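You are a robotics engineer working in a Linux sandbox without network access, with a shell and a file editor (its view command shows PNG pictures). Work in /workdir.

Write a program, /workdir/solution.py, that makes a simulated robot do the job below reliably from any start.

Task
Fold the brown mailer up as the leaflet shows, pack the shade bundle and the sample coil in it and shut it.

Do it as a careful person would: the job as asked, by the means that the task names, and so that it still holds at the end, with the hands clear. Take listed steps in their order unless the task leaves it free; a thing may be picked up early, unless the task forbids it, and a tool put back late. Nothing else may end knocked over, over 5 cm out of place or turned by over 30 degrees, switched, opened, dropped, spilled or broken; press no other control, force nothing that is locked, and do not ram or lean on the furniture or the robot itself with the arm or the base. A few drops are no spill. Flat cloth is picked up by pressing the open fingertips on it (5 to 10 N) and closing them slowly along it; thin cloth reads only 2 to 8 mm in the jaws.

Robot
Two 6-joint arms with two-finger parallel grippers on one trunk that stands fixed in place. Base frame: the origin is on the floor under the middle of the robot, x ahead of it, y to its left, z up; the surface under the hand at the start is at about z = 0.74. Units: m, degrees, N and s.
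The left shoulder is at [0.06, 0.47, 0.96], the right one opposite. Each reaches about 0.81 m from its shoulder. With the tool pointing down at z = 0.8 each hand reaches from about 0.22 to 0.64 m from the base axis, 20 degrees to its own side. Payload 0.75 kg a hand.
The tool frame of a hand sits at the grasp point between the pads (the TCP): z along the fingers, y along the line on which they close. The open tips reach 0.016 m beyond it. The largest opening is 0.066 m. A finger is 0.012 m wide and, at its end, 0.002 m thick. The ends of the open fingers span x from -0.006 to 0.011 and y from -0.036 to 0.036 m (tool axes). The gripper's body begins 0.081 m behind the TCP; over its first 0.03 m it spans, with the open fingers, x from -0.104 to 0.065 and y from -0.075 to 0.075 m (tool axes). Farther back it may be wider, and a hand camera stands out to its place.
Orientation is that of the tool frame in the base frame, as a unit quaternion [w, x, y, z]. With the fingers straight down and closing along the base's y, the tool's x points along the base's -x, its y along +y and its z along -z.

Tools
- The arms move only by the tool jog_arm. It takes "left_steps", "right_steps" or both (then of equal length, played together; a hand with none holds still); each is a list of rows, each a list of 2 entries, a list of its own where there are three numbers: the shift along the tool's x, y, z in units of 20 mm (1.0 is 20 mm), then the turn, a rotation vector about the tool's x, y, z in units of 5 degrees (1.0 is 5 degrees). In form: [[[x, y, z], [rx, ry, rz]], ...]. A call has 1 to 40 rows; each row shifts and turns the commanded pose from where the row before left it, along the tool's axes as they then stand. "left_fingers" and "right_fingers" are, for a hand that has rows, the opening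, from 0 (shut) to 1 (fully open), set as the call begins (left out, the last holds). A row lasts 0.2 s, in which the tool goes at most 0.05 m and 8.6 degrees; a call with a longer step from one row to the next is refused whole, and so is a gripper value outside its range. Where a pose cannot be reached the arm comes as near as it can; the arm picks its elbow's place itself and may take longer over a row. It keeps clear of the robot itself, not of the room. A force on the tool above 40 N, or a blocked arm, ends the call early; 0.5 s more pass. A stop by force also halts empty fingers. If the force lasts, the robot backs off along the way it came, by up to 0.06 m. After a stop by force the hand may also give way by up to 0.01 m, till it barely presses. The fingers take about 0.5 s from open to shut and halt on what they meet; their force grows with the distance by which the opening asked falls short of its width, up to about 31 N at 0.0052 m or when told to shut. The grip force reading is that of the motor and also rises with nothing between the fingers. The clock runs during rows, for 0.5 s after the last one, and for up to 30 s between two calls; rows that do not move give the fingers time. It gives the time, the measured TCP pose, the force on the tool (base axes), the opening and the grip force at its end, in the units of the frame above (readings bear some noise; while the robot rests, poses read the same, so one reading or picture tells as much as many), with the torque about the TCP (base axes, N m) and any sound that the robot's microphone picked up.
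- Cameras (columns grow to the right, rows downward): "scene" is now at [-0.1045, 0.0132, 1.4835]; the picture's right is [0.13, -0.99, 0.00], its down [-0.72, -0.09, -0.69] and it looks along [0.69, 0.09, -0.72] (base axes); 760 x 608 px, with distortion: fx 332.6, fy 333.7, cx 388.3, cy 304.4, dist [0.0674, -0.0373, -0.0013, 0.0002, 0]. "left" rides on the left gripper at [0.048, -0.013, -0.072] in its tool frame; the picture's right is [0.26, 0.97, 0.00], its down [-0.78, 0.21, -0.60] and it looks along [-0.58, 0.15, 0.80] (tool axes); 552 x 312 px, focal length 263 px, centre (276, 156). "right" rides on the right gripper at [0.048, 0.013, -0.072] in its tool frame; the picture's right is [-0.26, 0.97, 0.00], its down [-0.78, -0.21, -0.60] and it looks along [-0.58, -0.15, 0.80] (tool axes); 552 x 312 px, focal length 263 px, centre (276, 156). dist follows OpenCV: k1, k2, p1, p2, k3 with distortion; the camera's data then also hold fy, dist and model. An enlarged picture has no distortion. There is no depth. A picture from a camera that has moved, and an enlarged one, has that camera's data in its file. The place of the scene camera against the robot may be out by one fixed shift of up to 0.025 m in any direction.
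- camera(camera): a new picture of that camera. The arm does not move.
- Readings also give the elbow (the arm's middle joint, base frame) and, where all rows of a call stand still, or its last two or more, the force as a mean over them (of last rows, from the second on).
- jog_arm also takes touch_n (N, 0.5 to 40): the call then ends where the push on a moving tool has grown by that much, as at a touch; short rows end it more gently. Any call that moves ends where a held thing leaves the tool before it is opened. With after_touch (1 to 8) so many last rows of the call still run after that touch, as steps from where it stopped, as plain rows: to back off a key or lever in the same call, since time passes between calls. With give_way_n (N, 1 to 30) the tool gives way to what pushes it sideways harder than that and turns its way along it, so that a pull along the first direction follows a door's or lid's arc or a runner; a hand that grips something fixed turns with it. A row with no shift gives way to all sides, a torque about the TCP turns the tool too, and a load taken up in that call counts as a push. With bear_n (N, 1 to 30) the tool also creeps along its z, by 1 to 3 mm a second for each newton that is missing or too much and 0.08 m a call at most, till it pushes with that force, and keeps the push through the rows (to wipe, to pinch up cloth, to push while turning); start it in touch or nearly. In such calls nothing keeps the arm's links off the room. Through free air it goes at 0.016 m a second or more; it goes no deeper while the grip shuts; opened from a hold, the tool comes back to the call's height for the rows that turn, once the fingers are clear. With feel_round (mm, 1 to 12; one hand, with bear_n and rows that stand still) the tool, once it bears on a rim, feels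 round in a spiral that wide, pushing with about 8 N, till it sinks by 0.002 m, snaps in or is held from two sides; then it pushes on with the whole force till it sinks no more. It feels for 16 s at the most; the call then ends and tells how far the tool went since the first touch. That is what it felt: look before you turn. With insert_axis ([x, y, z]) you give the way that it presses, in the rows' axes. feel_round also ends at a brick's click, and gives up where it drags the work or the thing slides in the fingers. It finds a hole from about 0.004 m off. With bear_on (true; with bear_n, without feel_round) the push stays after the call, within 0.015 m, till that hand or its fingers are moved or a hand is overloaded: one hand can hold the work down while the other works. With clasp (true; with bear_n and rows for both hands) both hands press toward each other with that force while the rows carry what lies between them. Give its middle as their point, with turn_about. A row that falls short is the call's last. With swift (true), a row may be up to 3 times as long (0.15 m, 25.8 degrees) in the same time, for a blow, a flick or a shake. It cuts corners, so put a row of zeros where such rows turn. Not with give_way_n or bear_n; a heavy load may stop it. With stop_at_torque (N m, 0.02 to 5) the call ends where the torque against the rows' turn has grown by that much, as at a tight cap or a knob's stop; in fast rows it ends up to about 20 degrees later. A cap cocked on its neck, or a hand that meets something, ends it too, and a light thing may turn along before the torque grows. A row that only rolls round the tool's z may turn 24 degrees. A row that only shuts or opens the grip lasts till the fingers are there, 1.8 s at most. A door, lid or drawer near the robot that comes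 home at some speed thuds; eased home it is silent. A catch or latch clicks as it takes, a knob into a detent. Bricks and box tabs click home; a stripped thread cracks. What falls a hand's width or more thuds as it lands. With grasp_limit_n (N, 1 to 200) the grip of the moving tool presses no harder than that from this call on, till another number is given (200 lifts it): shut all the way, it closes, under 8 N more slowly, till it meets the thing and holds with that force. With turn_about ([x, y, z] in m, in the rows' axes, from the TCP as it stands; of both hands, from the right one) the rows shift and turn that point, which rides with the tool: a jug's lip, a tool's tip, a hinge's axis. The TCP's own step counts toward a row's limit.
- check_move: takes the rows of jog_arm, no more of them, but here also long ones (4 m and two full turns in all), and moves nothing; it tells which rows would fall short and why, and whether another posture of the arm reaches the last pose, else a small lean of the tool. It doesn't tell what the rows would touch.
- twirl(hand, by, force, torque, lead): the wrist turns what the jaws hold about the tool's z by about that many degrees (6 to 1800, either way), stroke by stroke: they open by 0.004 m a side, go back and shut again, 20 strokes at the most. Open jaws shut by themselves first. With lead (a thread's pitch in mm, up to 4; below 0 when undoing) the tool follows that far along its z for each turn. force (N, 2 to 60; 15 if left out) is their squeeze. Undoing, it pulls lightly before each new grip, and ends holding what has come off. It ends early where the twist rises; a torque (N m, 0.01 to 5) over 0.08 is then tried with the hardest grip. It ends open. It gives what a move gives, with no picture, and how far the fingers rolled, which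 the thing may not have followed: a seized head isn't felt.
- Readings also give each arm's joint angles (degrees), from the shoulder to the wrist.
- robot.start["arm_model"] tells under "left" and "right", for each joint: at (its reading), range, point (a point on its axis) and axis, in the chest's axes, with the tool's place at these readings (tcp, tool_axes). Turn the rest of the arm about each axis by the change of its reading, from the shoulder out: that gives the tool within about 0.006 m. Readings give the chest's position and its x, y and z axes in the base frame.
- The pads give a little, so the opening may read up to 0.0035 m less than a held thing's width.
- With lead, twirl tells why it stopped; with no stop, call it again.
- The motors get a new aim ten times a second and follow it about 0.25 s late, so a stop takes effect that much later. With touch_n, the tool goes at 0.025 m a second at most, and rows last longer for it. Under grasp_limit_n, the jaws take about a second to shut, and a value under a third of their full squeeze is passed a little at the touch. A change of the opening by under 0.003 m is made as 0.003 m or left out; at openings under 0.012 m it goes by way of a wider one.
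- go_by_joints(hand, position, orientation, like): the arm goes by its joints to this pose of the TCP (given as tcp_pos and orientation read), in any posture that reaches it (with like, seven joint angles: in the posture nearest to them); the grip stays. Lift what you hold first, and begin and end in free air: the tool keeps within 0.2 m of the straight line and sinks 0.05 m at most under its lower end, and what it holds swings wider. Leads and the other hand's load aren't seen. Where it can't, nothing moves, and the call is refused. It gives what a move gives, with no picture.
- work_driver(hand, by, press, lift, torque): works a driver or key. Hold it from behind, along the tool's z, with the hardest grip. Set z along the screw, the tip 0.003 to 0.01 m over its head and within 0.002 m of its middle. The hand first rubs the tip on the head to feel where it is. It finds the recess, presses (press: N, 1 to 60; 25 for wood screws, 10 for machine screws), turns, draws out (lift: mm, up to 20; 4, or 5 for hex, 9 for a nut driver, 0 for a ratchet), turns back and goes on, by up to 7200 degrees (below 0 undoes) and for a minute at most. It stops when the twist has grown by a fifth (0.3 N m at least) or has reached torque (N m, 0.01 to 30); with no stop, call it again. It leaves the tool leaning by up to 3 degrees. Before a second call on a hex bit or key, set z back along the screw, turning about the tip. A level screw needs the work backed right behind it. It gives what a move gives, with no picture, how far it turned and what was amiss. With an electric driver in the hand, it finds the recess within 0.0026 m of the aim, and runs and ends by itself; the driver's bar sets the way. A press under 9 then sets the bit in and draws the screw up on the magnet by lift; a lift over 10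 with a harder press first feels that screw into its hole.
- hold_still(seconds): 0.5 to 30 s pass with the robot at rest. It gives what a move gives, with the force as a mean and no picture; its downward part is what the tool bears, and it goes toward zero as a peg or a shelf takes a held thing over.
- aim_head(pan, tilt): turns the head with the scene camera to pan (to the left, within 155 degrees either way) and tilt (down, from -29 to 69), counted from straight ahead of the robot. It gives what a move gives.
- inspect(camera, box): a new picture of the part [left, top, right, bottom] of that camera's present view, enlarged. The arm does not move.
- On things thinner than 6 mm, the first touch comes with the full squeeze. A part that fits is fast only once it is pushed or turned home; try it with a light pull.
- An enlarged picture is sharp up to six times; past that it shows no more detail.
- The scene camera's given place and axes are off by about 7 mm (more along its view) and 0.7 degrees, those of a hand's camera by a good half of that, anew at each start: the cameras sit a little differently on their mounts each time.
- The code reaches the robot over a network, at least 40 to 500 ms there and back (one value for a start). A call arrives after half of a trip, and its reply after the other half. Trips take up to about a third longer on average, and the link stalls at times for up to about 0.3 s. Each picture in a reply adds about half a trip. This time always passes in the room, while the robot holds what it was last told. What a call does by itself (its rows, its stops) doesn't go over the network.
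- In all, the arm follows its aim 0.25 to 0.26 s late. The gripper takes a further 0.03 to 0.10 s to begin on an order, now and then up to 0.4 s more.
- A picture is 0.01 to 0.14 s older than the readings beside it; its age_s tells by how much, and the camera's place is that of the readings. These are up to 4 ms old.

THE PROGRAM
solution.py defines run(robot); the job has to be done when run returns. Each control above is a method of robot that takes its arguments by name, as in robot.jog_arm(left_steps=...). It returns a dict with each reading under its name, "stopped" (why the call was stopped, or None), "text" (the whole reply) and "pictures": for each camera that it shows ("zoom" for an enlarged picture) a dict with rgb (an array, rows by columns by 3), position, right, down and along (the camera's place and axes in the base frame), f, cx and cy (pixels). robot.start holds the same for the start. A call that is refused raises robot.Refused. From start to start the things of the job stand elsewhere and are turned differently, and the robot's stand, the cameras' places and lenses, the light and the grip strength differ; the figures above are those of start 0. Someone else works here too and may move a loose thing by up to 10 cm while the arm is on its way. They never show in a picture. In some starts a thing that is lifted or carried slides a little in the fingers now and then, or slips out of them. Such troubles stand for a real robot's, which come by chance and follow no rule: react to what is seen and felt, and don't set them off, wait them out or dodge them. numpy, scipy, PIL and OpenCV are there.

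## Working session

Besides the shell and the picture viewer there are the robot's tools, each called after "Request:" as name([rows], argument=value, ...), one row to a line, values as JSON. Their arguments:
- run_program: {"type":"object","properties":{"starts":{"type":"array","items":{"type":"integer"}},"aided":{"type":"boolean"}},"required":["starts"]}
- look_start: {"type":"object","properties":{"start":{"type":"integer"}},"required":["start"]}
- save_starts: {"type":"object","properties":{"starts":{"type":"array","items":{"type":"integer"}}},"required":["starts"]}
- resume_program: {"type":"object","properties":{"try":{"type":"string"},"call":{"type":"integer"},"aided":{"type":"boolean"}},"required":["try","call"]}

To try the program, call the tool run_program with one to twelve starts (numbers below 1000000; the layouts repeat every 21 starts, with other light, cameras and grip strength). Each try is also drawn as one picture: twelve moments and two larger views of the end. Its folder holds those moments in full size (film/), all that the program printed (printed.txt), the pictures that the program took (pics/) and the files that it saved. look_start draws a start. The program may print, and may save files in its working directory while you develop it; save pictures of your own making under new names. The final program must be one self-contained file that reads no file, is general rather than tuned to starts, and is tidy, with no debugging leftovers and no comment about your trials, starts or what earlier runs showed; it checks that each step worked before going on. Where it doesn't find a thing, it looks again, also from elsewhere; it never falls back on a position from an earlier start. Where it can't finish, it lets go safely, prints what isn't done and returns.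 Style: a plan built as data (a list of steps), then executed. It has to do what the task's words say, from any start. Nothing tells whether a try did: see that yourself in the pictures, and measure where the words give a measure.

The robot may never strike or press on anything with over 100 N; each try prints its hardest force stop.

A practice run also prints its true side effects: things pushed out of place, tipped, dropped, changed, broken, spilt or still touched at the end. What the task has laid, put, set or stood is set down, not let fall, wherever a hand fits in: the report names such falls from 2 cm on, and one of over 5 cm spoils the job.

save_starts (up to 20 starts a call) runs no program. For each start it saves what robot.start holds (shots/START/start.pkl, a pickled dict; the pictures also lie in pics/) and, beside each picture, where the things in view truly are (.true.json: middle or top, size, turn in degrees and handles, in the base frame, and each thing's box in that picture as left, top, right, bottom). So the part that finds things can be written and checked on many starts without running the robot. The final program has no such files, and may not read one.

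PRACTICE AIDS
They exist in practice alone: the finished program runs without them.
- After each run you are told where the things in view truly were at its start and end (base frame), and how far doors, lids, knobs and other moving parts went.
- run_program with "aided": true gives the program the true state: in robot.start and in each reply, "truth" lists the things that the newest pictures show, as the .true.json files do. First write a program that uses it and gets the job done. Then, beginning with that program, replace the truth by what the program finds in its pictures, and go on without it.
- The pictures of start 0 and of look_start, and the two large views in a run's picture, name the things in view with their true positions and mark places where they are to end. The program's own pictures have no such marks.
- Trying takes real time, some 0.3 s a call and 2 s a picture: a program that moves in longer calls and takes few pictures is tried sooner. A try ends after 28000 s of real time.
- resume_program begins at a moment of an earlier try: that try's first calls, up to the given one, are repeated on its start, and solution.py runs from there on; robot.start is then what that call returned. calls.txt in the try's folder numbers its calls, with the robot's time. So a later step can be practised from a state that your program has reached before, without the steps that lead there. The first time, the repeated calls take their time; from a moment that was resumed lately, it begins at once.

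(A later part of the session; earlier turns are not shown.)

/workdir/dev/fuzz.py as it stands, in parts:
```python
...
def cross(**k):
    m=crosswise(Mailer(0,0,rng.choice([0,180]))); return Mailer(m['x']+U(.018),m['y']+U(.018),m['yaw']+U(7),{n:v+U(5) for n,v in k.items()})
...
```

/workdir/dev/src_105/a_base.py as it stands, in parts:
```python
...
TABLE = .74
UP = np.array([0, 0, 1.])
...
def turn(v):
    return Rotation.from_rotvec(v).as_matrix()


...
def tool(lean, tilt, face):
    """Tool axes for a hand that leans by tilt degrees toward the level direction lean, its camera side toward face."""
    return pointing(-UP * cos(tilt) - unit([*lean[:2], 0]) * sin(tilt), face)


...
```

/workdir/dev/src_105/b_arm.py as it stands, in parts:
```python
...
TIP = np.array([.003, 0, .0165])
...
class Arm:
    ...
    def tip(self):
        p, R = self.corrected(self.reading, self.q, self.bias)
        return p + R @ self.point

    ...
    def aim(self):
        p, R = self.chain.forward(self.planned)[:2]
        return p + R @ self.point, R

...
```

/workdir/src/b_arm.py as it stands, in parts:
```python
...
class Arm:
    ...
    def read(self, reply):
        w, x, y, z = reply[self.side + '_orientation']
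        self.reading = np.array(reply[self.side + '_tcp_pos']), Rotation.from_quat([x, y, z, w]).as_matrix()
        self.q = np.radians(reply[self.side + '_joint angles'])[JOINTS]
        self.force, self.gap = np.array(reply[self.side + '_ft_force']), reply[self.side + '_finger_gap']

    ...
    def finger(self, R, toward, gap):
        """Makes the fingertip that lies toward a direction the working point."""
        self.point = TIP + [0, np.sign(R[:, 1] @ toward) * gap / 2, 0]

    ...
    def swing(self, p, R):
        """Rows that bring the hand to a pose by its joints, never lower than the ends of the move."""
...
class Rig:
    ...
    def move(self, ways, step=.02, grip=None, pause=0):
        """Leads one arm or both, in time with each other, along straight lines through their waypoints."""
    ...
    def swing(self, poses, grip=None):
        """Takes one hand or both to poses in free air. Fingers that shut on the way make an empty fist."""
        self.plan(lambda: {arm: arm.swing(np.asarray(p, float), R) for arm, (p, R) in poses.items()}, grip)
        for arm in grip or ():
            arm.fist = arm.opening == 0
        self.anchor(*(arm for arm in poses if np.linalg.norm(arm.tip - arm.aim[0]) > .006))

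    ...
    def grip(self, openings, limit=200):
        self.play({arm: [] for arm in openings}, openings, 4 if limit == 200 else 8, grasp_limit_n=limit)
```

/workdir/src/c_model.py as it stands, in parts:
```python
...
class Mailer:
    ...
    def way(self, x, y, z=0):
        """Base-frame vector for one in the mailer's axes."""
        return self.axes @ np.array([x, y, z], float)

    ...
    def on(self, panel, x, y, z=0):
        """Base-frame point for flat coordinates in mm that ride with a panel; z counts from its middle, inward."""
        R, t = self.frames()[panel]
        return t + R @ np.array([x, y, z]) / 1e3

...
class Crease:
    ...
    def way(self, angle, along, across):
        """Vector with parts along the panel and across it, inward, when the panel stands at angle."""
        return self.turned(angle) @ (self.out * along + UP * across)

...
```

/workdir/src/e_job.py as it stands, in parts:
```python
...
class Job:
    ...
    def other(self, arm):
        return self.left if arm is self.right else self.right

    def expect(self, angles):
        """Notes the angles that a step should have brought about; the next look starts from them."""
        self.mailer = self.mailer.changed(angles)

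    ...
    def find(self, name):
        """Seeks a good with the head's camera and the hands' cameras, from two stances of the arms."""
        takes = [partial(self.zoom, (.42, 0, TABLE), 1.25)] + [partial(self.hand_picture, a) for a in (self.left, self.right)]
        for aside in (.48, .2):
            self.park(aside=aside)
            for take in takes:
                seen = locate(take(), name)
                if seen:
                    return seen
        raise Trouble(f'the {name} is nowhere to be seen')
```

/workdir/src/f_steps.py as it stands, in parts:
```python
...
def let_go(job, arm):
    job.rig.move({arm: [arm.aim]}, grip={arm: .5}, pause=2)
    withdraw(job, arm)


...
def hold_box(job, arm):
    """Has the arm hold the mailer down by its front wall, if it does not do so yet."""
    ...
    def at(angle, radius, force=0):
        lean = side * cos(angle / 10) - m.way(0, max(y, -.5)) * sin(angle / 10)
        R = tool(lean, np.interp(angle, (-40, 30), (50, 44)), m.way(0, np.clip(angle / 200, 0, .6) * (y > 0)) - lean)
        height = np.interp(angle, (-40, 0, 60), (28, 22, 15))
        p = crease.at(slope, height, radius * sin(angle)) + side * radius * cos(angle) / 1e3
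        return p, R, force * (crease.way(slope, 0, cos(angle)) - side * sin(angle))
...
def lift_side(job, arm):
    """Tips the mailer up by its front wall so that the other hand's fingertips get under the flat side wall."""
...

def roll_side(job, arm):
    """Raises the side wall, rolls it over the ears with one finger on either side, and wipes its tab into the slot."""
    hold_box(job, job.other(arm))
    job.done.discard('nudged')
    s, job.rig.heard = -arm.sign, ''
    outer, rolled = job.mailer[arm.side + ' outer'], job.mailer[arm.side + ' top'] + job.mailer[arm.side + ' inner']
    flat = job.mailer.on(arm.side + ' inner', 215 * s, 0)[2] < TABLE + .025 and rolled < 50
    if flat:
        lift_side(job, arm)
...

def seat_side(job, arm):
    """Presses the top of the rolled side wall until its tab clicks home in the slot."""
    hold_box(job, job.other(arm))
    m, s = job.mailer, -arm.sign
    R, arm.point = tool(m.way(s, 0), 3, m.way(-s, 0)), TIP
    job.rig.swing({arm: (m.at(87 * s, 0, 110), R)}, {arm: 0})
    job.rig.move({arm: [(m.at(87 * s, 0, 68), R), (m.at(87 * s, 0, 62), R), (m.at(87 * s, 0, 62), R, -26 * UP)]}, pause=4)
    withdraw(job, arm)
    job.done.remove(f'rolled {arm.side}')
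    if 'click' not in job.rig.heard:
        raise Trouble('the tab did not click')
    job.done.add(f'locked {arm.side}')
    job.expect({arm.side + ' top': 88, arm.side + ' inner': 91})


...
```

```bash
cd /workdir; python3 - <<'E'
p='src/f_steps.py'; s=open(p).read()
a=s.index('def roll_side'); b=s.index('def seat_side')
s=s[:a]+'''class SideWall(Crease):
    """A side wall's crease. Its angles are those of the outer panel, and of top and inner panel together (rolled)."""

    # Outer angle, rolled angle, the fingers' gap in mm and the hand's lean as the wall is rolled over.
    STAGES = [(60, 38, 24, 42), (72, 44, 48, 42), (84, 52, 64, 40), (90, 66, 64, 35), (90, 84, 64, 28),
              (90, 103, 58, 18), (90, 122, 48, 8), (90, 140, 39, 0)]

    def __init__(self, mailer, s):
        super().__init__(mailer.at(93.3 * s, -3, 1.4), mailer.way(s, 0))
        self.face = mailer.way(0, -1)

    def spot(self, outer, rolled, along):
        """The point behind the inner panel, along mm from its crease."""
        return self.at(outer, 59) + self.way(outer + rolled / 2, .0068, 0) + self.way(outer + rolled, along, -3) / 1e3

    def hand(self, lean):
        return turn(np.cross(UP, self.face) * np.radians(10 - max(lean, 0) / 4.2)) @ tool(self.out, lean, self.face)


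def reach_side(job, arm):
    """Brings the fingers to a side wall, however far it is rolled. Returns the wall and the stages still to go."""
    m, s = job.mailer, -arm.sign
    outer, rolled = m[arm.side + ' outer'], m[arm.side + ' top'] + m[arm.side + ' inner']
    flat = m.on(arm.side + ' inner', 215 * s, 0)[2] < TABLE + .025 and rolled < 50
    if flat:
        lift_side(job, arm)
    wall = SideWall(job.mailer, s)
    if outer + rolled > 235:
        arm.finger(wall.hand(-4), wall.out, .039)
        job.rig.swing({arm: (m.at(100 * s, -3, 85), wall.hand(-4))}, {arm: .6})
        return wall, []
    if outer + rolled > 130:
        R = wall.hand(38)
        arm.finger(R, wall.out, .064)
        job.rig.swing({arm: (wall.at(outer, 85, -25) + UP * .05, R)}, {arm: .97})
        job.rig.move({arm: [(wall.at(outer, 70, -22), R), (wall.at(outer, 48, -5), R), (wall.at(80, 46, -2), wall.hand(33))]})
        return wall, wall.STAGES[4:]
    R, lower = wall.hand(42), wall.way(73, -.015, 0)
    if not flat:
        arm.point, under = TIP, wall.spot(outer, rolled, 57) + lower
        job.rig.swing({arm: (under + wall.out * .04 + UP * .04, R)}, {arm: 0})
        job.rig.move({arm: [(under + wall.out * .03, R), (under, R)]})
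    job.rig.move({arm: [(wall.spot(a, b, 57) + lower, R, wall.way(a + b, 0, 1.5))
                        for a, b in ((20, 20), (35, 28), (45, 32)) if a + b > min(outer + rolled, 70)]}, .012)
    return wall, wall.STAGES


def roll_side(job, arm):
    """Raises the side wall, rolls it over the ears with one finger on either side, and wipes its tab into the slot."""
    hold_box(job, job.other(arm))
    job.done.discard('nudged')
    job.rig.heard = ''
    wall, stages = reach_side(job, arm)
    for outer, rolled, gap, lean in stages:
        arm.finger(wall.hand(lean), -wall.out, gap / 1e3)
        p = wall.spot(outer, rolled, np.interp(rolled, (66, 103), (35, 40)))
        job.rig.move({arm: [(p, wall.hand(lean), wall.way(outer + rolled, 0, 2.5))]}, .012, grip={arm: gap / 66})
    for gap, z in ((35, 19), (31, 10), (20, 10), (9, 12)):
        arm.finger(wall.hand(-4), wall.out, gap / 1e3)
        p = job.mailer.at(-95.5 * arm.sign, -3, z)
        job.rig.move({arm: [(p, wall.hand(-4))]}, .012, grip={arm: gap / 66 if gap > 10 else 0}, pause=2)
    job.rig.grip({arm: 0}, 11)
    height = arm.tip[2]
    for force in range(12, 41, 4):
        job.rig.move({arm: [(*arm.aim, -force * UP)]}, pause=1)
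        if 'click' in job.rig.heard or arm.tip[2] < height - .005 or np.linalg.norm(arm.force) > 26:
            break
    job.rig.move({arm: [(arm.aim[0] - UP * .003, arm.aim[1])]})
    job.rig.grip({arm: .17})
    let_go(job, arm)
    job.done.add(f'rolled {arm.side}')
    job.expect({f'{arm.side} {panel}': angle for panel, angle in
                (('outer', 90), ('top', 79), ('inner', 101), ('front ear', 90), ('back ear', 90))})


'''+s[b:]
open(p,'w').write(s)
p='src/e_job.py'; s=open(p).read()
s=s.replace("""        takes = [partial(self.zoom, (.42, 0, TABLE), 1.25)] + [partial(self.hand_picture, a) for a in (self.left, self.right)]
""","""        takes = (partial(self.zoom, (.42, 0, TABLE), 1.25), partial(self.hand_picture, self.left),
                 partial(self.hand_picture, self.right))
""")
open(p,'w').write(s)
E
awk 'length>126 {print FILENAME":"FNR": "length": "$0}' src/[a-g]_*.py; cat dev/fake.py | head -40; cat dev/sum.py; python3 dev/mk.py plan
```

```text
"""runs solution.py (dev build) on a kinematic stand-in; prints clearances per step. args: start [state changes as python dict]"""
import sys,os,pickle
os.makedirs('/tmp/fake',exist_ok=True); os.chdir('/tmp/fake'); LOGFILE=sys.stdout
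exec(compile(open('/workdir/solution.py').read(),'solution.py','exec')); exec(open('/workdir/dev/hand.py').read())
S=pickle.load(open('/workdir/shots/%s/start.pkl'%sys.argv[1],'rb'))
class Fake:
    fake=1; start=S
    class Refused(Exception): pass
    def __getattr__(self,n): return lambda **k:{'text':'click','stopped':None,'pictures':{'scene':S['pictures']['scene']}}
TR={}; MIN={}; CARDCHK=len(sys.argv)>2
GRID={n:np.vstack([RIMS[n][1],np.array([(x,y,0) for x in np.arange(-220,220,8.) for y in np.arange(-110,265,8.) if cv2.pointPolygonTest(np.array(PANELS[n][3],np.float32),(x,y),False)>0]).reshape(-1,3)/1e3]) for n in PANELS}
_row=Arm.row
def row(self,q,push):
    r=_row(self,q,push); TR.setdefault(self.side,[]).append(q)
    return r
Arm.row=row
def play(self,rows,grip,pause=0,**k):
    for a,own in rows.items():
        for r in a.steps(own):
            if np.linalg.norm(r[0])>2.5 or np.linalg.norm(r[1])>1.72: print('LONG ROW',a.side,r)
    for a,g in grip.items(): a.opening=g; a.gap=g*.066
    self.n+=1; self.heard+='click'
    for i in range(max(1,*[len(r) for r in rows.values()])):
        Q={s:(TR[s][min(i,len(TR[s])-1)] if TR.get(s) else a.planned) for s,a in self.arms.items()}
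        c=clearances([(*a.chain.forward(Q[s])[:2],a.opening*66) for s,a in self.arms.items()])
        for s,a in self.arms.items():
            c['J5'+s[0]]=np.degrees(Q[s][4]); m=np.degrees(np.minimum(Q[s]-a.chain.limits[:,0],a.chain.limits[:,1]-Q[s])); c['lim%d'%(m.argmin()+1)+s[0]]=m.min()
        m=self.job.mailer
        if m and CARDCHK:
            for name,(R,t) in m.frames().items():
                P=GRID[name]@R.T+t
                for s,a in self.arms.items():
                    p,Rt=a.chain.forward(Q[s])[:2]; c['~'+SHORT.get(name,name)+'_'+s[0]]=1e3*boxdist((P-p)@Rt,hand_boxes(a.opening*66))
        for k,v in c.items():
            if v<MIN.get(k,(1e9,))[0]: MIN[k]=(v,self.n)
    for a in self.arms.values(): a.q=a.planned-a.bias; a.reading=a.chain.forward(a.q)[:2]
    TR.clear()
Rig.play=play
def save(job,i):
    print('   ',' '.join('%s=%.0f@%d'%(k,*v) for k,v in sorted(MIN.items()) if v[0]<(40 if k=='hands' else 10 if k[0]=='~' else 25))); MIN.clear()
"""sum.py RUN : one-paragraph summary of each start of a run: repeated steps, troubles, last state"""
import sys,glob,re,collections
for d in sorted(glob.glob('/workdir/runs/%03d_*'%int(sys.argv[1])),key=lambda d:int(d.split('start')[1])):
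    L=open(d+'/log.txt').read().split('\n'); c=collections.Counter(re.sub(r'== \d+ ','',l) for l in L if l.startswith('== '))
    print('##',d[14:],'again:',{k:v for k,v in c.items() if v>1})
    last=''
    for l in L:
        if l.startswith('== '): last=l
        if re.search('Could not|Error|Not done|stopped in|thud|!!',l) and 'left the tool' not in l: print('   ',last,'|',l.strip()[:170])
    print('   ',last,'|',([l for l in L if 'M(' in l] or [''])[-1][:230])
```

Request:
run_program(starts=[110,111,112,113,114,115,116,117,118,119,120,121], aided=true)

```text
start 110: the program ran to its end; ended at 1103 s after 432 calls; force stops 0; side effects: none; picture: runs/106_start110/film.png
truly, at the start (base frame, m): brown mailer middle [0.462, 0.013, 0.741], turned 83.0 degrees; shade bundle middle [0.423, -0.355, 0.748], turned -77.0 degrees; brown mailer inside top [0.458, 0.014, 0.743], turned 83.0 degrees; sample coil middle [0.374, 0.308, 0.749], turned -168.0 degrees; brown mailer left inner wall middle [0.441, -0.173, 0.741], turned to -0.0 degrees (shut 90.0, open 0.0); brown mailer left wall top middle [0.445, -0.142, 0.741], turned to -0.0 degrees (shut 90.0, open 0.0); brown mailer left back ear middle [0.371, -0.089, 0.741], turned to 0.0 degrees (shut 90.0, open 0.0); brown mailer left outer wall middle [0.448, -0.109, 0.741], turned to -0.0 degrees (shut 90.0, open 0.0); brown mailer left lid wing middle [0.291, -0.071, 0.741], turned to 0.0 degrees (shut 90.0, open 0.0); brown mailer right lid wing middle [0.315, 0.134, 0.741], turned to 0.0 degrees (shut 90.0, open 0.0); brown mailer left front ear middle [0.529, -0.108, 0.741], turned to -0.0 degrees (shut 90.0, open 0.0); brown mailer right back ear middle [0.396, 0.134, 0.741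], turned to 0.0 degrees (shut 90.0, open 0.0); brown mailer back wall middle [0.382, 0.023, 0.741], turned to -0.0 degrees (shut 90.0, open 0.0); brown mailer lid middle [0.303, 0.032, 0.741], turned to -0.0 degrees (shut 90.0, open 0.0); brown mailer tuck flap middle [0.228, 0.04, 0.741], turned to -0.0 degrees (shut 90.0, open 0.0); brown mailer right outer wall middle [0.476, 0.135, 0.741], turned to -0.0 degrees (shut 90.0, open 0.0)
truly, at the end (base frame, m): brown mailer middle [0.359, -0.002, 0.741], turned -91.0 degrees; brown mailer left wall top middle [0.361, 0.089, 0.801], turned to 87.8 degrees (shut 90.0, open 0.0); brown mailer right wall top middle [0.358, -0.092, 0.801], turned to 88.8 degrees (shut 90.0, open 0.0); brown mailer left outer wall middle [0.361, 0.092, 0.771], turned to 89.5 degrees (shut 90.0, open 0.0); brown mailer left front ear middle [0.332, 0.089, 0.77], turned to 89.4 degrees (shut 90.0, open 0.0); brown mailer right outer wall middle [0.358, -0.095, 0.771], turned to 89.5 degrees (shut 90.0, open 0.0); brown mailer left inner wall middle [0.361, 0.085, 0.772], turned to 91.5 degrees (shut 90.0, open 0.0); brown mailer right front ear middle [0.328, -0.091, 0.77], turned to 89.4 degrees (shut 90.0, open 0.0); brown mailer left lid wing middle [0.362, 0.077, 0.777], turned to 99.0 degrees (shut 90.0, open 0.0); brown mailer right inner wall middle [0.358, -0.088, 0.772], turned to 90.5 degrees (shut 90.0, open 0.0); brown mailer right lid wing middle [0.359, -0.08, 0.777], turned to 99.9 degrees (shut 90.0, open 0.0); brown mailer lid middle [0.36, -0.002, 0.798], turned to 91.4 degrees (shut 90.0, open 0.0); brown mailer front wall middle [0.307, -0.001, 0.771], turned to 89.2 degrees (shut 90.0, open 0.0); brown mailer tuck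 flap middle [0.31, -0.001, 0.77], turned to 88.1 degrees (shut 90.0, open 0.0); brown mailer back wall middle [0.41, -0.003, 0.771], turned to 91.2 degrees (shut 90.0, open 0.0)
truly, parts that move: brown mailer left inner wall turns from 90 (shut) to 0 (open) degrees: -0 at the start, -0 to 111.2 on the way, 91.5 at the end; brown mailer left wall top turns from 90 (shut) to 0 (open) degrees: -0 at the start, -0.1 to 99.1 on the way, 87.8 at the end; brown mailer left back ear turns from 90 (shut) to 0 (open) degrees: 0 at the start, -72.9 to 160.4 on the way, 89.5 at the end; brown mailer left outer wall turns from 90 (shut) to 0 (open) degrees: -0 at the start, -0 to 90.4 on the way, 89.5 at the end; brown mailer left lid wing turns from 90 (shut) to 0 (open) degrees: 0 at the start, -0.6 to 172 on the way, 99 at the end; brown mailer right lid wing turns from 90 (shut) to 0 (open) degrees: 0 at the start, -16 to 172 on the way, 99.9 at the end; brown mailer left front ear turns from 90 (shut) to 0 (open) degrees: -0 at the start, -19.3 to 154.7 on the way, 89.4 at the end; brown mailer right back ear turns from 90 (shut) to 0 (open) degrees: 0 at the start, -72.9 to 159.7 on the way, 89.5 at the end

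start 111: the program ran to its end; ended at 1051 s after 434 calls; force stops 0; side effects: none; picture: runs/106_start111/film.png
truly, at the start (base frame, m): brown mailer middle [0.385, 0.01, 0.741], turned -161.0 degrees; shade bundle middle [0.477, -0.371, 0.748], turned -12.0 degrees; brown mailer inside top [0.386, 0.006, 0.743], turned -161.0 degrees; sample coil middle [0.44, 0.273, 0.749], turned -125.0 degrees; brown mailer front wall middle [0.359, 0.086, 0.741], turned to 0.0 degrees (shut 90.0, open 0.0); brown mailer right front ear middle [0.253, 0.049, 0.741], turned to -0.0 degrees (shut 90.0, open 0.0); brown mailer left front ear middle [0.466, 0.121, 0.741], turned to -0.0 degrees (shut 90.0, open 0.0); brown mailer right outer wall middle [0.268, -0.03, 0.741], turned to -0.0 degrees (shut 90.0, open 0.0); brown mailer right lid wing middle [0.338, -0.176, 0.741], turned to 0.0 degrees (shut 90.0, open 0.0); brown mailer left outer wall middle [0.501, 0.049, 0.741], turned to -0.0 degrees (shut 90.0, open 0.0); brown mailer right back ear middle [0.303, -0.102, 0.741], turned to 0.0 degrees (shut 90.0, open 0.0); brown mailer right wall top middle [0.237, -0.04, 0.741], turned to -0.0 degrees (shut 90.0, open 0.0); brown mailer back wall middle [0.41, -0.067, 0.741], turned to -0.0 degrees (shut 90.0, open 0.0); brown mailer lid middle [0.436, -0.143, 0.741], turned to -0.0 degrees (shut 90.0, open 0.0); brown mailer left wall top middle [0.532, 0.059, 0.741], turned to -0.0 degrees (shut 90.0, open 0.0); brown mailer right inner wall middle [0.207, -0.05, 0.741], turned to -0.0 degrees (shut 90.0, open 0.0)
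truly, at the end (base frame, m): brown mailer middle [0.361, 0.005, 0.741], turned -91.0 degrees; brown mailer left wall top middle [0.362, 0.095, 0.801], turned to 88.4 degrees (shut 90.0, open 0.0); brown mailer right wall top middle [0.36, -0.085, 0.8], turned to 94.8 degrees (shut 90.0, open 0.0); brown mailer left outer wall middle [0.362, 0.098, 0.771], turned to 89.5 degrees (shut 90.0, open 0.0); brown mailer left front ear middle [0.333, 0.095, 0.77], turned to 89.4 degrees (shut 90.0, open 0.0); brown mailer right outer wall middle [0.36, -0.089, 0.771], turned to 89.6 degrees (shut 90.0, open 0.0); brown mailer left inner wall middle [0.362, 0.091, 0.772], turned to 90.9 degrees (shut 90.0, open 0.0); brown mailer right front ear middle [0.331, -0.085, 0.77], turned to 89.4 degrees (shut 90.0, open 0.0); brown mailer left lid wing middle [0.363, 0.084, 0.777], turned to 99.2 degrees (shut 90.0, open 0.0); brown mailer right inner wall middle [0.36, -0.081, 0.771], turned to 84.5 degrees (shut 90.0, open 0.0); brown mailer right lid wing middle [0.361, -0.074, 0.777], turned to 99.2 degrees (shut 90.0, open 0.0); brown mailer lid middle [0.362, 0.005, 0.798], turned to 91.5 degrees (shut 90.0, open 0.0); brown mailer front wall middle [0.309, 0.006, 0.771], turned to 89.2 degrees (shut 90.0, open 0.0); brown mailer tuck flap middle [0.312, 0.006, 0.77], turned to 88.0 degrees (shut 90.0, open 0.0); brown mailer back wall middle [0.412, 0.004, 0.771], turned to 91.2 degrees (shut 90.0, open 0.0)
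truly, parts that move: brown mailer front wall turns from 90 (shut) to 0 (open) degrees: 0 at the start, 0 to 143.7 on the way, 89.2 at the end; brown mailer right front ear turns from 90 (shut) to 0 (open) degrees: -0 at the start, -20.4 to 154.8 on the way, 89.4 at the end; brown mailer left front ear turns from 90 (shut) to 0 (open) degrees: -0 at the start, -20.4 to 152.2 on the way, 89.4 at the end; brown mailer right outer wall turns from 90 (shut) to 0 (open) degrees: -0 at the start, -0 to 90.4 on the way, 89.6 at the end; brown mailer right lid wing turns from 90 (shut) to 0 (open) degrees: 0 at the start, -15.5 to 172 on the way, 99.2 at the end; brown mailer left outer wall turns from 90 (shut) to 0 (open) degrees: -0 at the start, -0 to 90.4 on the way, 89.5 at the end; brown mailer right back ear turns from 90 (shut) to 0 (open) degrees: 0 at the start, -74.9 to 166.1 on the way, 89.5 at the end; brown mailer right wall top turns from 90 (shut) to 0 (open) degrees: -0 at the start, -0 to 98.2 on the way, 94.8 at the end

start 112: the program ran to its end; ended at 1218 s after 423 calls; force stops 0; side effects: none; picture: runs/106_start112/film.png
truly, at the start (base frame, m): brown mailer middle [0.361, 0.077, 0.741], turned -104.0 degrees; shade bundle middle [0.481, -0.249, 0.748], turned 151.0 degrees; brown mailer inside top [0.365, 0.076, 0.743], turned -104.0 degrees; sample coil middle [0.553, 0.372, 0.749], turned 158.0 degrees; brown mailer left outer wall middle [0.39, 0.197, 0.741], turned to -0.0 degrees (shut 90.0, open 0.0); brown mailer left wall top middle [0.397, 0.229, 0.741], turned to -0.0 degrees (shut 90.0, open 0.0); brown mailer left front ear middle [0.31, 0.205, 0.741], turned to -0.0 degrees (shut 90.0, open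 0.0); brown mailer left inner wall middle [0.405, 0.26, 0.741], turned to -0.0 degrees (shut 90.0, open 0.0); brown mailer right outer wall middle [0.332, -0.043, 0.741], turned to -0.0 degrees (shut 90.0, open 0.0); brown mailer right wall top middle [0.324, -0.074, 0.741], turned to -0.0 degrees (shut 90.0, open 0.0); brown mailer left back ear middle [0.464, 0.168, 0.741], turned to 0.0 degrees (shut 90.0, open 0.0); brown mailer right inner wall middle [0.317, -0.106, 0.741], turned to -0.0 degrees (shut 90.0, open 0.0); brown mailer right back ear middle [0.412, -0.051, 0.741], turned to 0.0 degrees (shut 90.0, open 0.0); brown mailer front wall middle [0.282, 0.096, 0.741], turned to 0.0 degrees (shut 90.0, open 0.0); brown mailer right front ear middle [0.257, -0.014, 0.741], turned to -0.0 degrees (shut 90.0, open 0.0); brown mailer back wall middle [0.44, 0.058, 0.741], turned to -0.0 degrees (shut 90.0, open 0.0)
truly, at the end (base frame, m): brown mailer middle [0.354, -0.004, 0.741], turned -91.0 degrees; brown mailer right wall top middle [0.353, -0.094, 0.8], turned to 91.7 degrees (shut 90.0, open 0.0); brown mailer left wall top middle [0.356, 0.087, 0.801], turned to 87.5 degrees (shut 90.0, open 0.0); brown mailer right outer wall middle [0.352, -0.097, 0.771], turned to 89.5 degrees (shut 90.0, open 0.0); brown mailer right front ear middle [0.323, -0.093, 0.77], turned to 89.4 degrees (shut 90.0, open 0.0); brown mailer left outer wall middle [0.356, 0.09, 0.771], turned to 89.5 degrees (shut 90.0, open 0.0); brown mailer left front ear middle [0.327, 0.087, 0.77], turned to 89.4 degrees (shut 90.0, open 0.0); brown mailer right inner wall middle [0.353, -0.09, 0.772], turned to 87.6 degrees (shut 90.0, open 0.0); brown mailer left inner wall middle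 [0.356, 0.083, 0.772], turned to 91.8 degrees (shut 90.0, open 0.0); brown mailer right lid wing middle [0.354, -0.082, 0.777], turned to 99.9 degrees (shut 90.0, open 0.0); brown mailer left lid wing middle [0.357, 0.075, 0.777], turned to 100.0 degrees (shut 90.0, open 0.0); brown mailer lid middle [0.355, -0.004, 0.798], turned to 91.5 degrees (shut 90.0, open 0.0); brown mailer front wall middle [0.303, -0.002, 0.771], turned to 89.2 degrees (shut 90.0, open 0.0); brown mailer tuck flap middle [0.306, -0.003, 0.77], turned to 88.1 degrees (shut 90.0, open 0.0); brown mailer back wall middle [0.405, -0.005, 0.771], turned to 91.2 degrees (shut 90.0, open 0.0)
truly, parts that move: brown mailer left outer wall turns from 90 (shut) to 0 (open) degrees: -0 at the start, -0 to 90.3 on the way, 89.5 at the end; brown mailer left wall top turns from 90 (shut) to 0 (open) degrees: -0 at the start, -0.1 to 98.7 on the way, 87.5 at the end; brown mailer left front ear turns from 90 (shut) to 0 (open) degrees: -0 at the start, -18.5 to 154.3 on the way, 89.4 at the end; brown mailer left inner wall turns from 90 (shut) to 0 (open) degrees: -0 at the start, -0 to 112.5 on the way, 91.8 at the end; brown mailer right outer wall turns from 90 (shut) to 0 (open) degrees: -0 at the start, -0 to 90.4 on the way, 89.5 at the end; brown mailer right wall top turns from 90 (shut) to 0 (open) degrees: -0 at the start, -0 to 98.7 on the way, 91.7 at the end; brown mailer left back ear turns from 90 (shut) to 0 (open) degrees: 0 at the start, -73.3 to 157.4 on the way, 89.5 at the end; brown mailer right inner wall turns from 90 (shut) to 0 (open) degrees: -0 at the start, -0 to 111.5 on the way, 87.6 at the end

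start 113: the program ran to its end; ended at 1067 s after 421 calls; force stops 0; side effects: none; picture: runs/106_start113/film.png
truly, at the start (base frame, m): brown mailer middle [0.364, -0.09, 0.741], turned -120.0 degrees; shade bundle middle [0.342, -0.406, 0.748], turned 142.0 degrees; brown mailer inside top [0.368, -0.092, 0.743], turned -120.0 degrees; sample coil middle [0.317, 0.314, 0.749], turned -49.0 degrees; brown mailer left front ear middle [0.351, 0.047, 0.741], turned to -0.0 degrees (shut 90.0, open 0.0); brown mailer right back ear middle [0.377, -0.227, 0.741], turned to 0.0 degrees (shut 90.0, open 0.0); brown mailer right outer wall middle [0.303, -0.197, 0.741], turned to -0.0 degrees (shut 90.0, open 0.0); brown mailer left outer wall middle [0.426, 0.017, 0.741], turned to -0.0 degrees (shut 90.0, open 0.0); brown mailer right wall top middle [0.287, -0.225, 0.741], turned to -0.0 degrees (shut 90.0, open 0.0); brown mailer left wall top middle [0.442, 0.045, 0.741], turned to -0.0 degrees (shut 90.0, open 0.0); brown mailer left inner wall middle [0.458, 0.073, 0.741], turned to -0.0 degrees (shut 90.0, open 0.0); brown mailer right inner wall middle [0.271, -0.253, 0.741], turned to -0.0 degrees (shut 90.0, open 0.0); brown mailer right lid wing middle [0.452, -0.26, 0.741], turned to 0.0 degrees (shut 90.0, open 0.0); brown mailer front wall middle [0.294, -0.05, 0.741], turned to 0.0 degrees (shut 90.0, open 0.0); brown mailer back wall middle [0.435, -0.13, 0.741], turned to -0.0 degrees (shut 90.0, open 0.0); brown mailer right front ear middle [0.239, -0.148, 0.741], turned to -0.0 degrees (shut 90.0, open 0.0)
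truly, at the end (base frame, m): brown mailer middle [0.353, -0.003, 0.741], turned -89.0 degrees; brown mailer left wall top middle [0.352, 0.087, 0.801], turned to 88.1 degrees (shut 90.0, open 0.0); brown mailer right wall top middle [0.354, -0.094, 0.8], turned to 93.5 degrees (shut 90.0, open 0.0); brown mailer left outer wall middle [0.352, 0.09, 0.771], turned to 89.5 degrees (shut 90.0, open 0.0); brown mailer right outer wall middle [0.354, -0.097, 0.771], turned to 89.5 degrees (shut 90.0, open 0.0); brown mailer right front ear middle [0.324, -0.094, 0.77], turned to 89.4 degrees (shut 90.0, open 0.0); brown mailer left front ear middle [0.323, 0.086, 0.77], turned to 89.4 degrees (shut 90.0, open 0.0); brown mailer left inner wall middle [0.352, 0.083, 0.772], turned to 91.1 degrees (shut 90.0, open 0.0); brown mailer right inner wall middle [0.354, -0.09, 0.771], turned to 85.8 degrees (shut 90.0, open 0.0); brown mailer left lid wing middle [0.353, 0.075, 0.777], turned to 99.5 degrees (shut 90.0, open 0.0); brown mailer right lid wing middle [0.355, -0.082, 0.777], turned to 100.3 degrees (shut 90.0, open 0.0); brown mailer lid middle [0.353, -0.003, 0.798], turned to 91.5 degrees (shut 90.0, open 0.0); brown mailer front wall middle [0.301, -0.004, 0.771], turned to 89.2 degrees (shut 90.0, open 0.0); brown mailer tuck flap middle [0.304, -0.004, 0.77], turned to 88.1 degrees (shut 90.0, open 0.0); brown mailer back wall middle [0.404, -0.003, 0.771], turned to 91.2 degrees (shut 90.0, open 0.0)
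truly, parts that move: brown mailer left front ear turns from 90 (shut) to 0 (open) degrees: -0 at the start, -23.1 to 154 on the way, 89.4 at the end; brown mailer right back ear turns from 90 (shut) to 0 (open) degrees: 0 at the start, -69.8 to 160.3 on the way, 89.5 at the end; brown mailer right outer wall turns from 90 (shut) to 0 (open) degrees: -0 at the start, -0 to 90.4 on the way, 89.5 at the end; brown mailer left outer wall turns from 90 (shut) to 0 (open) degrees: -0 at the start, -0 to 90.5 on the way, 89.5 at the end; brown mailer right wall top turns from 90 (shut) to 0 (open) degrees: -0 at the start, -0 to 98.1 on the way, 93.5 at the end; brown mailer left wall top turns from 90 (shut) to 0 (open) degrees: -0 at the start, -0 to 99.1 on the way, 88.1 at the end; brown mailer left inner wall turns from 90 (shut) to 0 (open) degrees: -0 at the start, -0 to 111 on the way, 91.1 at the end; brown mailer right inner wall turns from 90 (shut) to 0 (open) degrees: -0 at the start, -0 to 109.2 on the way, 85.8 at the end

start 114: the program ran to its end; ended at 1051 s after 421 calls; force stops 0; side effects: none; picture: runs/106_start114/film.png
truly, at the start (base frame, m): brown mailer middle [0.375, -0.029, 0.741], turned -38.0 degrees; shade bundle middle [0.354, -0.317, 0.748], turned -120.0 degrees; brown mailer inside top [0.378, -0.026, 0.743], turned -38.0 degrees; sample coil middle [0.368, 0.335, 0.749], turned -146.0 degrees; brown mailer right front ear middle [0.415, -0.161, 0.741], turned to -0.0 degrees (shut 90.0, open 0.0); brown mailer front wall middle [0.326, -0.092, 0.741], turned to 0.0 degrees (shut 90.0, open 0.0); brown mailer right outer wall middle [0.472, -0.104, 0.741], turned to -0.0 degrees (shut 90.0, open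 0.0); brown mailer right wall top middle [0.498, -0.124, 0.741], turned to -0.0 degrees (shut 90.0, open 0.0); brown mailer right inner wall middle [0.523, -0.144, 0.741], turned to -0.0 degrees (shut 90.0, open 0.0); brown mailer left back ear middle [0.335, 0.103, 0.741], turned to 0.0 degrees (shut 90.0, open 0.0); brown mailer left lid wing middle [0.392, 0.162, 0.741], turned to 0.0 degrees (shut 90.0, open 0.0); brown mailer left wall top middle [0.252, 0.067, 0.741], turned to -0.0 degrees (shut 90.0, open 0.0); brown mailer left outer wall middle [0.278, 0.047, 0.741], turned to -0.0 degrees (shut 90.0, open 0.0); brown mailer left inner wall middle [0.227, 0.087, 0.741], turned to -0.0 degrees (shut 90.0, open 0.0); brown mailer right back ear middle [0.513, -0.035, 0.741], turned to 0.0 degrees (shut 90.0, open 0.0); brown mailer left front ear middle [0.238, -0.023, 0.741], turned to -0.0 degrees (shut 90.0, open 0.0)
truly, at the end (base frame, m): brown mailer middle [0.356, 0.004, 0.741], turned -90.0 degrees; brown mailer right wall top middle [0.356, -0.087, 0.801], turned to 89.1 degrees (shut 90.0, open 0.0); brown mailer left wall top middle [0.356, 0.094, 0.801], turned to 88.2 degrees (shut 90.0, open 0.0); brown mailer right outer wall middle [0.356, -0.09, 0.771], turned to 89.5 degrees (shut 90.0, open 0.0); brown mailer left outer wall middle [0.356, 0.097, 0.771], turned to 89.5 degrees (shut 90.0, open 0.0); brown mailer left front ear middle [0.327, 0.094, 0.77], turned to 89.4 degrees (shut 90.0, open 0.0); brown mailer right front ear middle [0.327, -0.086, 0.77], turned to 89.4 degrees (shut 90.0, open 0.0); brown mailer right inner wall middle [0.356, -0.083, 0.772], turned to 90.2 degrees (shut 90.0, open 0.0); brown mailer left inner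 wall middle [0.356, 0.09, 0.772], turned to 91.1 degrees (shut 90.0, open 0.0); brown mailer right lid wing middle [0.357, -0.075, 0.777], turned to 99.1 degrees (shut 90.0, open 0.0); brown mailer left lid wing middle [0.357, 0.082, 0.777], turned to 99.1 degrees (shut 90.0, open 0.0); brown mailer lid middle [0.356, 0.004, 0.798], turned to 91.5 degrees (shut 90.0, open 0.0); brown mailer front wall middle [0.304, 0.004, 0.771], turned to 89.2 degrees (shut 90.0, open 0.0); brown mailer tuck flap middle [0.307, 0.004, 0.77], turned to 88.1 degrees (shut 90.0, open 0.0); brown mailer back wall middle [0.407, 0.004, 0.771], turned to 91.2 degrees (shut 90.0, open 0.0)
truly, parts that move: brown mailer right front ear turns from 90 (shut) to 0 (open) degrees: -0 at the start, -27.9 to 154.7 on the way, 89.4 at the end; brown mailer front wall turns from 90 (shut) to 0 (open) degrees: 0 at the start, 0 to 146.6 on the way, 89.2 at the end; brown mailer right outer wall turns from 90 (shut) to 0 (open) degrees: -0 at the start, -0 to 90.4 on the way, 89.5 at the end; brown mailer right wall top turns from 90 (shut) to 0 (open) degrees: -0 at the start, -0 to 97.9 on the way, 89.1 at the end; brown mailer right inner wall turns from 90 (shut) to 0 (open) degrees: -0 at the start, -0 to 111.2 on the way, 90.2 at the end; brown mailer left back ear turns from 90 (shut) to 0 (open) degrees: 0 at the start, -65.5 to 160.6 on the way, 89.5 at the end; brown mailer left lid wing turns from 90 (shut) to 0 (open) degrees: 0 at the start, -1.2 to 172 on the way, 99.1 at the end; brown mailer left wall top turns from 90 (shut) to 0 (open) degrees: -0 at the start, -0 to 99.1 on the way, 88.2 at the end

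start 115: the program ran to its end; ended at 1045 s after 420 calls; force stops 0; side effects: none; picture: runs/106_start115/film.png
truly, at the start (base frame, m): brown mailer middle [0.341, -0.02, 0.741], turned -39.0 degrees; shade bundle middle [0.369, -0.254, 0.748], turned -65.0 degrees; brown mailer inside top [0.344, -0.017, 0.743], turned -39.0 degrees; sample coil middle [0.433, 0.378, 0.749], turned 45.0 degrees; brown mailer left lid wing middle [0.363, 0.17, 0.741], turned to 0.0 degrees (shut 90.0, open 0.0); brown mailer right front ear middle [0.378, -0.153, 0.741], turned to -0.0 degrees (shut 90.0, open 0.0); brown mailer front wall middle [0.29, -0.082, 0.741], turned to 0.0 degrees (shut 90.0, open 0.0); brown mailer left back ear middle [0.305, 0.113, 0.741], turned to 0.0 degrees (shut 90.0, open 0.0); brown mailer right outer wall middle [0.437, -0.098, 0.741], turned to -0.0 degrees (shut 90.0, open 0.0); brown mailer lid middle [0.443, 0.104, 0.741], turned to -0.0 degrees (shut 90.0, open 0.0); brown mailer tuck flap middle [0.491, 0.163, 0.741], turned to -0.0 degrees (shut 90.0, open 0.0); brown mailer right wall top middle [0.462, -0.119, 0.741], turned to -0.0 degrees (shut 90.0, open 0.0); brown mailer right inner wall middle [0.487, -0.139, 0.741], turned to -0.0 degrees (shut 90.0, open 0.0); brown mailer back wall middle [0.393, 0.043, 0.741], turned to -0.0 degrees (shut 90.0, open 0.0); brown mailer right back ear middle [0.479, -0.03, 0.741], turned to 0.0 degrees (shut 90.0, open 0.0); brown mailer left front ear middle [0.204, -0.01, 0.741], turned to -0.0 degrees (shut 90.0, open 0.0)
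truly, at the end (base frame, m): brown mailer middle [0.368, 0.0, 0.741], turned -93.0 degrees; brown mailer left wall top middle [0.372, 0.09, 0.801], turned to 88.0 degrees (shut 90.0, open 0.0); brown mailer right wall top middle [0.364, -0.09, 0.8], turned to 92.7 degrees (shut 90.0, open 0.0); brown mailer left outer wall middle [0.372, 0.093, 0.771], turned to 89.5 degrees (shut 90.0, open 0.0); brown mailer right outer wall middle [0.363, -0.094, 0.771], turned to 89.5 degrees (shut 90.0, open 0.0); brown mailer left front ear middle [0.342, 0.091, 0.77], turned to 89.4 degrees (shut 90.0, open 0.0); brown mailer right front ear middle [0.334, -0.089, 0.77], turned to 89.4 degrees (shut 90.0, open 0.0); brown mailer left inner wall middle [0.372, 0.086, 0.772], turned to 91.3 degrees (shut 90.0, open 0.0); brown mailer right inner wall middle [0.364, -0.086, 0.772], turned to 86.6 degrees (shut 90.0, open 0.0); brown mailer right lid wing middle [0.365, -0.079, 0.777], turned to 98.8 degrees (shut 90.0, open 0.0); brown mailer left lid wing middle [0.372, 0.078, 0.777], turned to 99.1 degrees (shut 90.0, open 0.0); brown mailer lid middle [0.368, 0.0, 0.798], turned to 91.4 degrees (shut 90.0, open 0.0); brown mailer front wall middle [0.316, 0.002, 0.771], turned to 89.2 degrees (shut 90.0, open 0.0); brown mailer tuck flap middle [0.319, 0.002, 0.77], turned to 88.1 degrees (shut 90.0, open 0.0); brown mailer back wall middle [0.418, -0.002, 0.771], turned to 91.2 degrees (shut 90.0, open 0.0)
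truly, parts that move: brown mailer left lid wing turns from 90 (shut) to 0 (open) degrees: 0 at the start, -1.8 to 172 on the way, 99.1 at the end; brown mailer right front ear turns from 90 (shut) to 0 (open) degrees: -0 at the start, -22.1 to 158.1 on the way, 89.4 at the end; brown mailer front wall turns from 90 (shut) to 0 (open) degrees: 0 at the start, 0 to 144.3 on the way, 89.2 at the end; brown mailer left back ear turns from 90 (shut) to 0 (open) degrees: 0 at the start, -64.2 to 160.1 on the way, 89.5 at the end; brown mailer right outer wall turns from 90 (shut) to 0 (open) degrees: -0 at the start, -0 to 90.4 on the way, 89.5 at the end; brown mailer lid turns from 90 (shut) to 0 (open) degrees: -0 at the start, -72.2 to 91.5 on the way, 91.4 at the end; brown mailer tuck flap turns from 90 (shut) to 0 (open) degrees: -0 at the start, -0 to 118.6 on the way, 88.1 at the end; brown mailer right wall top turns from 90 (shut) to 0 (open) degrees: -0 at the start, -0.1 to 98.3 on the way, 92.7 at the end

start 116: the program ran to its end; ended at 1073 s after 414 calls; force stops 0; side effects: none; picture: runs/106_start116/film.png
truly, at the start (base frame, m): brown mailer middle [0.485, 0.015, 0.741], turned 73.0 degrees; shade bundle middle [0.377, -0.266, 0.748], turned 26.0 degrees; brown mailer inside top [0.481, 0.016, 0.743], turned 73.0 degrees; sample coil middle [0.35, 0.295, 0.749], turned -9.0 degrees; brown mailer left back ear middle [0.377, -0.07, 0.741], turned to 0.0 degrees (shut 90.0, open 0.0); brown mailer left inner wall middle [0.432, -0.165, 0.741], turned to -0.0 degrees (shut 90.0, open 0.0); brown mailer left lid wing middle [0.302, -0.039, 0.741], turned to 0.0 degrees (shut 90.0, open 0.0); brown mailer left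 wall top middle [0.441, -0.135, 0.741], turned to -0.0 degrees (shut 90.0, open 0.0); brown mailer right lid wing middle [0.361, 0.16, 0.741], turned to 0.0 degrees (shut 90.0, open 0.0); brown mailer left outer wall middle [0.45, -0.103, 0.741], turned to -0.0 degrees (shut 90.0, open 0.0); brown mailer lid middle [0.331, 0.06, 0.741], turned to -0.0 degrees (shut 90.0, open 0.0); brown mailer tuck flap middle [0.259, 0.082, 0.741], turned to -0.0 degrees (shut 90.0, open 0.0); brown mailer right back ear middle [0.441, 0.145, 0.741], turned to 0.0 degrees (shut 90.0, open 0.0); brown mailer back wall middle [0.407, 0.038, 0.741], turned to -0.0 degrees (shut 90.0, open 0.0); brown mailer left front ear middle [0.53, -0.116, 0.741], turned to -0.0 degrees (shut 90.0, open 0.0); brown mailer right outer wall middle [0.52, 0.133, 0.741], turned to -0.0 degrees (shut 90.0, open 0.0)
truly, at the end (base frame, m): brown mailer middle [0.363, -0.002, 0.741], turned -89.0 degrees; brown mailer right wall top middle [0.364, -0.092, 0.8], turned to 92.7 degrees (shut 90.0, open 0.0); brown mailer left wall top middle [0.362, 0.089, 0.801], turned to 87.9 degrees (shut 90.0, open 0.0); brown mailer right outer wall middle [0.364, -0.095, 0.771], turned to 89.5 degrees (shut 90.0, open 0.0); brown mailer left outer wall middle [0.362, 0.092, 0.771], turned to 89.5 degrees (shut 90.0, open 0.0); brown mailer right front ear middle [0.334, -0.092, 0.77], turned to 89.4 degrees (shut 90.0, open 0.0); brown mailer left front ear middle [0.332, 0.088, 0.77], turned to 89.4 degrees (shut 90.0, open 0.0); brown mailer right inner wall middle [0.364, -0.088, 0.772], turned to 86.6 degrees (shut 90.0, open 0.0); brown mailer left inner wall middle [0.362, 0.085, 0.772], turned to 91.4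 degrees (shut 90.0, open 0.0); brown mailer right lid wing middle [0.365, -0.08, 0.777], turned to 99.1 degrees (shut 90.0, open 0.0); brown mailer left lid wing middle [0.363, 0.077, 0.777], turned to 99.4 degrees (shut 90.0, open 0.0); brown mailer lid middle [0.363, -0.002, 0.798], turned to 91.5 degrees (shut 90.0, open 0.0); brown mailer front wall middle [0.311, -0.002, 0.771], turned to 89.2 degrees (shut 90.0, open 0.0); brown mailer tuck flap middle [0.314, -0.002, 0.77], turned to 88.1 degrees (shut 90.0, open 0.0); brown mailer back wall middle [0.414, -0.001, 0.771], turned to 91.2 degrees (shut 90.0, open 0.0)
truly, parts that move: brown mailer left back ear turns from 90 (shut) to 0 (open) degrees: 0 at the start, -66.4 to 159.9 on the way, 89.5 at the end; brown mailer left inner wall turns from 90 (shut) to 0 (open) degrees: -0 at the start, -0 to 110.3 on the way, 91.4 at the end; brown mailer left lid wing turns from 90 (shut) to 0 (open) degrees: 0 at the start, -0.4 to 172 on the way, 99.4 at the end; brown mailer left wall top turns from 90 (shut) to 0 (open) degrees: -0 at the start, -0 to 98.9 on the way, 87.9 at the end; brown mailer right lid wing turns from 90 (shut) to 0 (open) degrees: 0 at the start, -18.7 to 172 on the way, 99.1 at the end; brown mailer left outer wall turns from 90 (shut) to 0 (open) degrees: -0 at the start, -0 to 90.4 on the way, 89.5 at the end; brown mailer lid turns from 90 (shut) to 0 (open) degrees: -0 at the start, -74.2 to 91.5 on the way, 91.5 at the end; brown mailer tuck flap turns from 90 (shut) to 0 (open) degrees: -0 at the start, -0.3 to 118.1 on the way, 88.1 at the end

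start 117: the program ran to its end; ended at 1077 s after 414 calls; force stops 0; side effects: none; picture: runs/106_start117/film.png
truly, at the start (base frame, m): brown mailer middle [0.401, 0.007, 0.741], turned -43.0 degrees; shade bundle middle [0.534, -0.311, 0.748], turned -62.0 degrees; brown mailer inside top [0.404, 0.01, 0.743], turned -43.0 degrees; sample coil middle [0.325, 0.315, 0.749], turned 19.0 degrees; brown mailer right front ear middle [0.43, -0.127, 0.741], turned to -0.0 degrees (shut 90.0, open 0.0); brown mailer front wall middle [0.347, -0.052, 0.741], turned to 0.0 degrees (shut 90.0, open 0.0); brown mailer right outer wall middle [0.492, -0.076, 0.741], turned to -0.0 degrees (shut 90.0, open 0.0); brown mailer right wall top middle [0.516, -0.098, 0.741], turned to -0.0 degrees (shut 90.0, open 0.0); brown mailer right inner wall middle [0.539, -0.12, 0.741], turned to -0.0 degrees (shut 90.0, open 0.0); brown mailer right back ear middle [0.538, -0.01, 0.741], turned to 0.0 degrees (shut 90.0, open 0.0); brown mailer left front ear middle [0.265, 0.025, 0.741], turned to -0.0 degrees (shut 90.0, open 0.0); brown mailer left wall top middle [0.286, 0.113, 0.741], turned to -0.0 degrees (shut 90.0, open 0.0); brown mailer left inner wall middle [0.263, 0.134, 0.741], turned to -0.0 degrees (shut 90.0, open 0.0); brown mailer left outer wall middle [0.311, 0.091, 0.741], turned to -0.0 degrees (shut 90.0, open 0.0); brown mailer back wall middle [0.456, 0.067, 0.741], turned to -0.0 degrees (shut 90.0, open 0.0); brown mailer left back ear middle [0.372, 0.142, 0.741], turned to 0.0 degrees (shut 90.0, open 0.0)
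truly, at the end (base frame, m): brown mailer middle [0.359, -0.001, 0.741], turned -89.0 degrees; brown mailer right wall top middle [0.361, -0.091, 0.801], turned to 88.6 degrees (shut 90.0, open 0.0); brown mailer left wall top middle [0.357, 0.09, 0.801], turned to 87.7 degrees (shut 90.0, open 0.0); brown mailer right outer wall middle [0.361, -0.094, 0.771], turned to 89.5 degrees (shut 90.0, open 0.0); brown mailer right front ear middle [0.331, -0.091, 0.77], turned to 89.4 degrees (shut 90.0, open 0.0); brown mailer left outer wall middle [0.357, 0.093, 0.771], turned to 89.5 degrees (shut 90.0, open 0.0); brown mailer right inner wall middle [0.36, -0.087, 0.772], turned to 90.7 degrees (shut 90.0, open 0.0); brown mailer left front ear middle [0.327, 0.089, 0.77], turned to 89.4 degrees (shut 90.0, open 0.0); brown mailer left inner wall middle [0.357, 0.086, 0.772], turned to 91.6 degrees (shut 90.0, open 0.0); brown mailer right lid wing middle [0.361, -0.079, 0.777], turned to 99.3 degrees (shut 90.0, open 0.0); brown mailer left lid wing middle [0.358, 0.078, 0.777], turned to 99.0 degrees (shut 90.0, open 0.0); brown mailer lid middle [0.359, -0.001, 0.798], turned to 91.5 degrees (shut 90.0, open 0.0); brown mailer front wall middle [0.307, -0.002, 0.771], turned to 89.2 degrees (shut 90.0, open 0.0); brown mailer tuck flap middle [0.31, -0.002, 0.77], turned to 88.1 degrees (shut 90.0, open 0.0); brown mailer back wall middle [0.41, 0.001, 0.771], turned to 91.2 degrees (shut 90.0, open 0.0)
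truly, parts that move: brown mailer right front ear turns from 90 (shut) to 0 (open) degrees: -0 at the start, -25.5 to 156 on the way, 89.4 at the end; brown mailer front wall turns from 90 (shut) to 0 (open) degrees: 0 at the start, 0 to 145.5 on the way, 89.2 at the end; brown mailer right outer wall turns from 90 (shut) to 0 (open) degrees: -0 at the start, -0 to 90.4 on the way, 89.5 at the end; brown mailer right wall top turns from 90 (shut) to 0 (open) degrees: -0 at the start, -0.1 to 98.5 on the way, 88.6 at the end; brown mailer right inner wall turns from 90 (shut) to 0 (open) degrees: -0 at the start, -0 to 109.6 on the way, 90.7 at the end; brown mailer right back ear turns from 90 (shut) to 0 (open) degrees: 0 at the start, -74 to 158.7 on the way, 89.5 at the end; brown mailer left front ear turns from 90 (shut) to 0 (open) degrees: -0 at the start, -25.5 to 155 on the way, 89.4 at the end; brown mailer left wall top turns from 90 (shut) to 0 (open) degrees: -0 at the start, -0 to 99 on the way, 87.7 at the end

start 118: the program ran to its end; ended at 1164 s after 431 calls; force stops 0; side effects: none; picture: runs/106_start118/film.png
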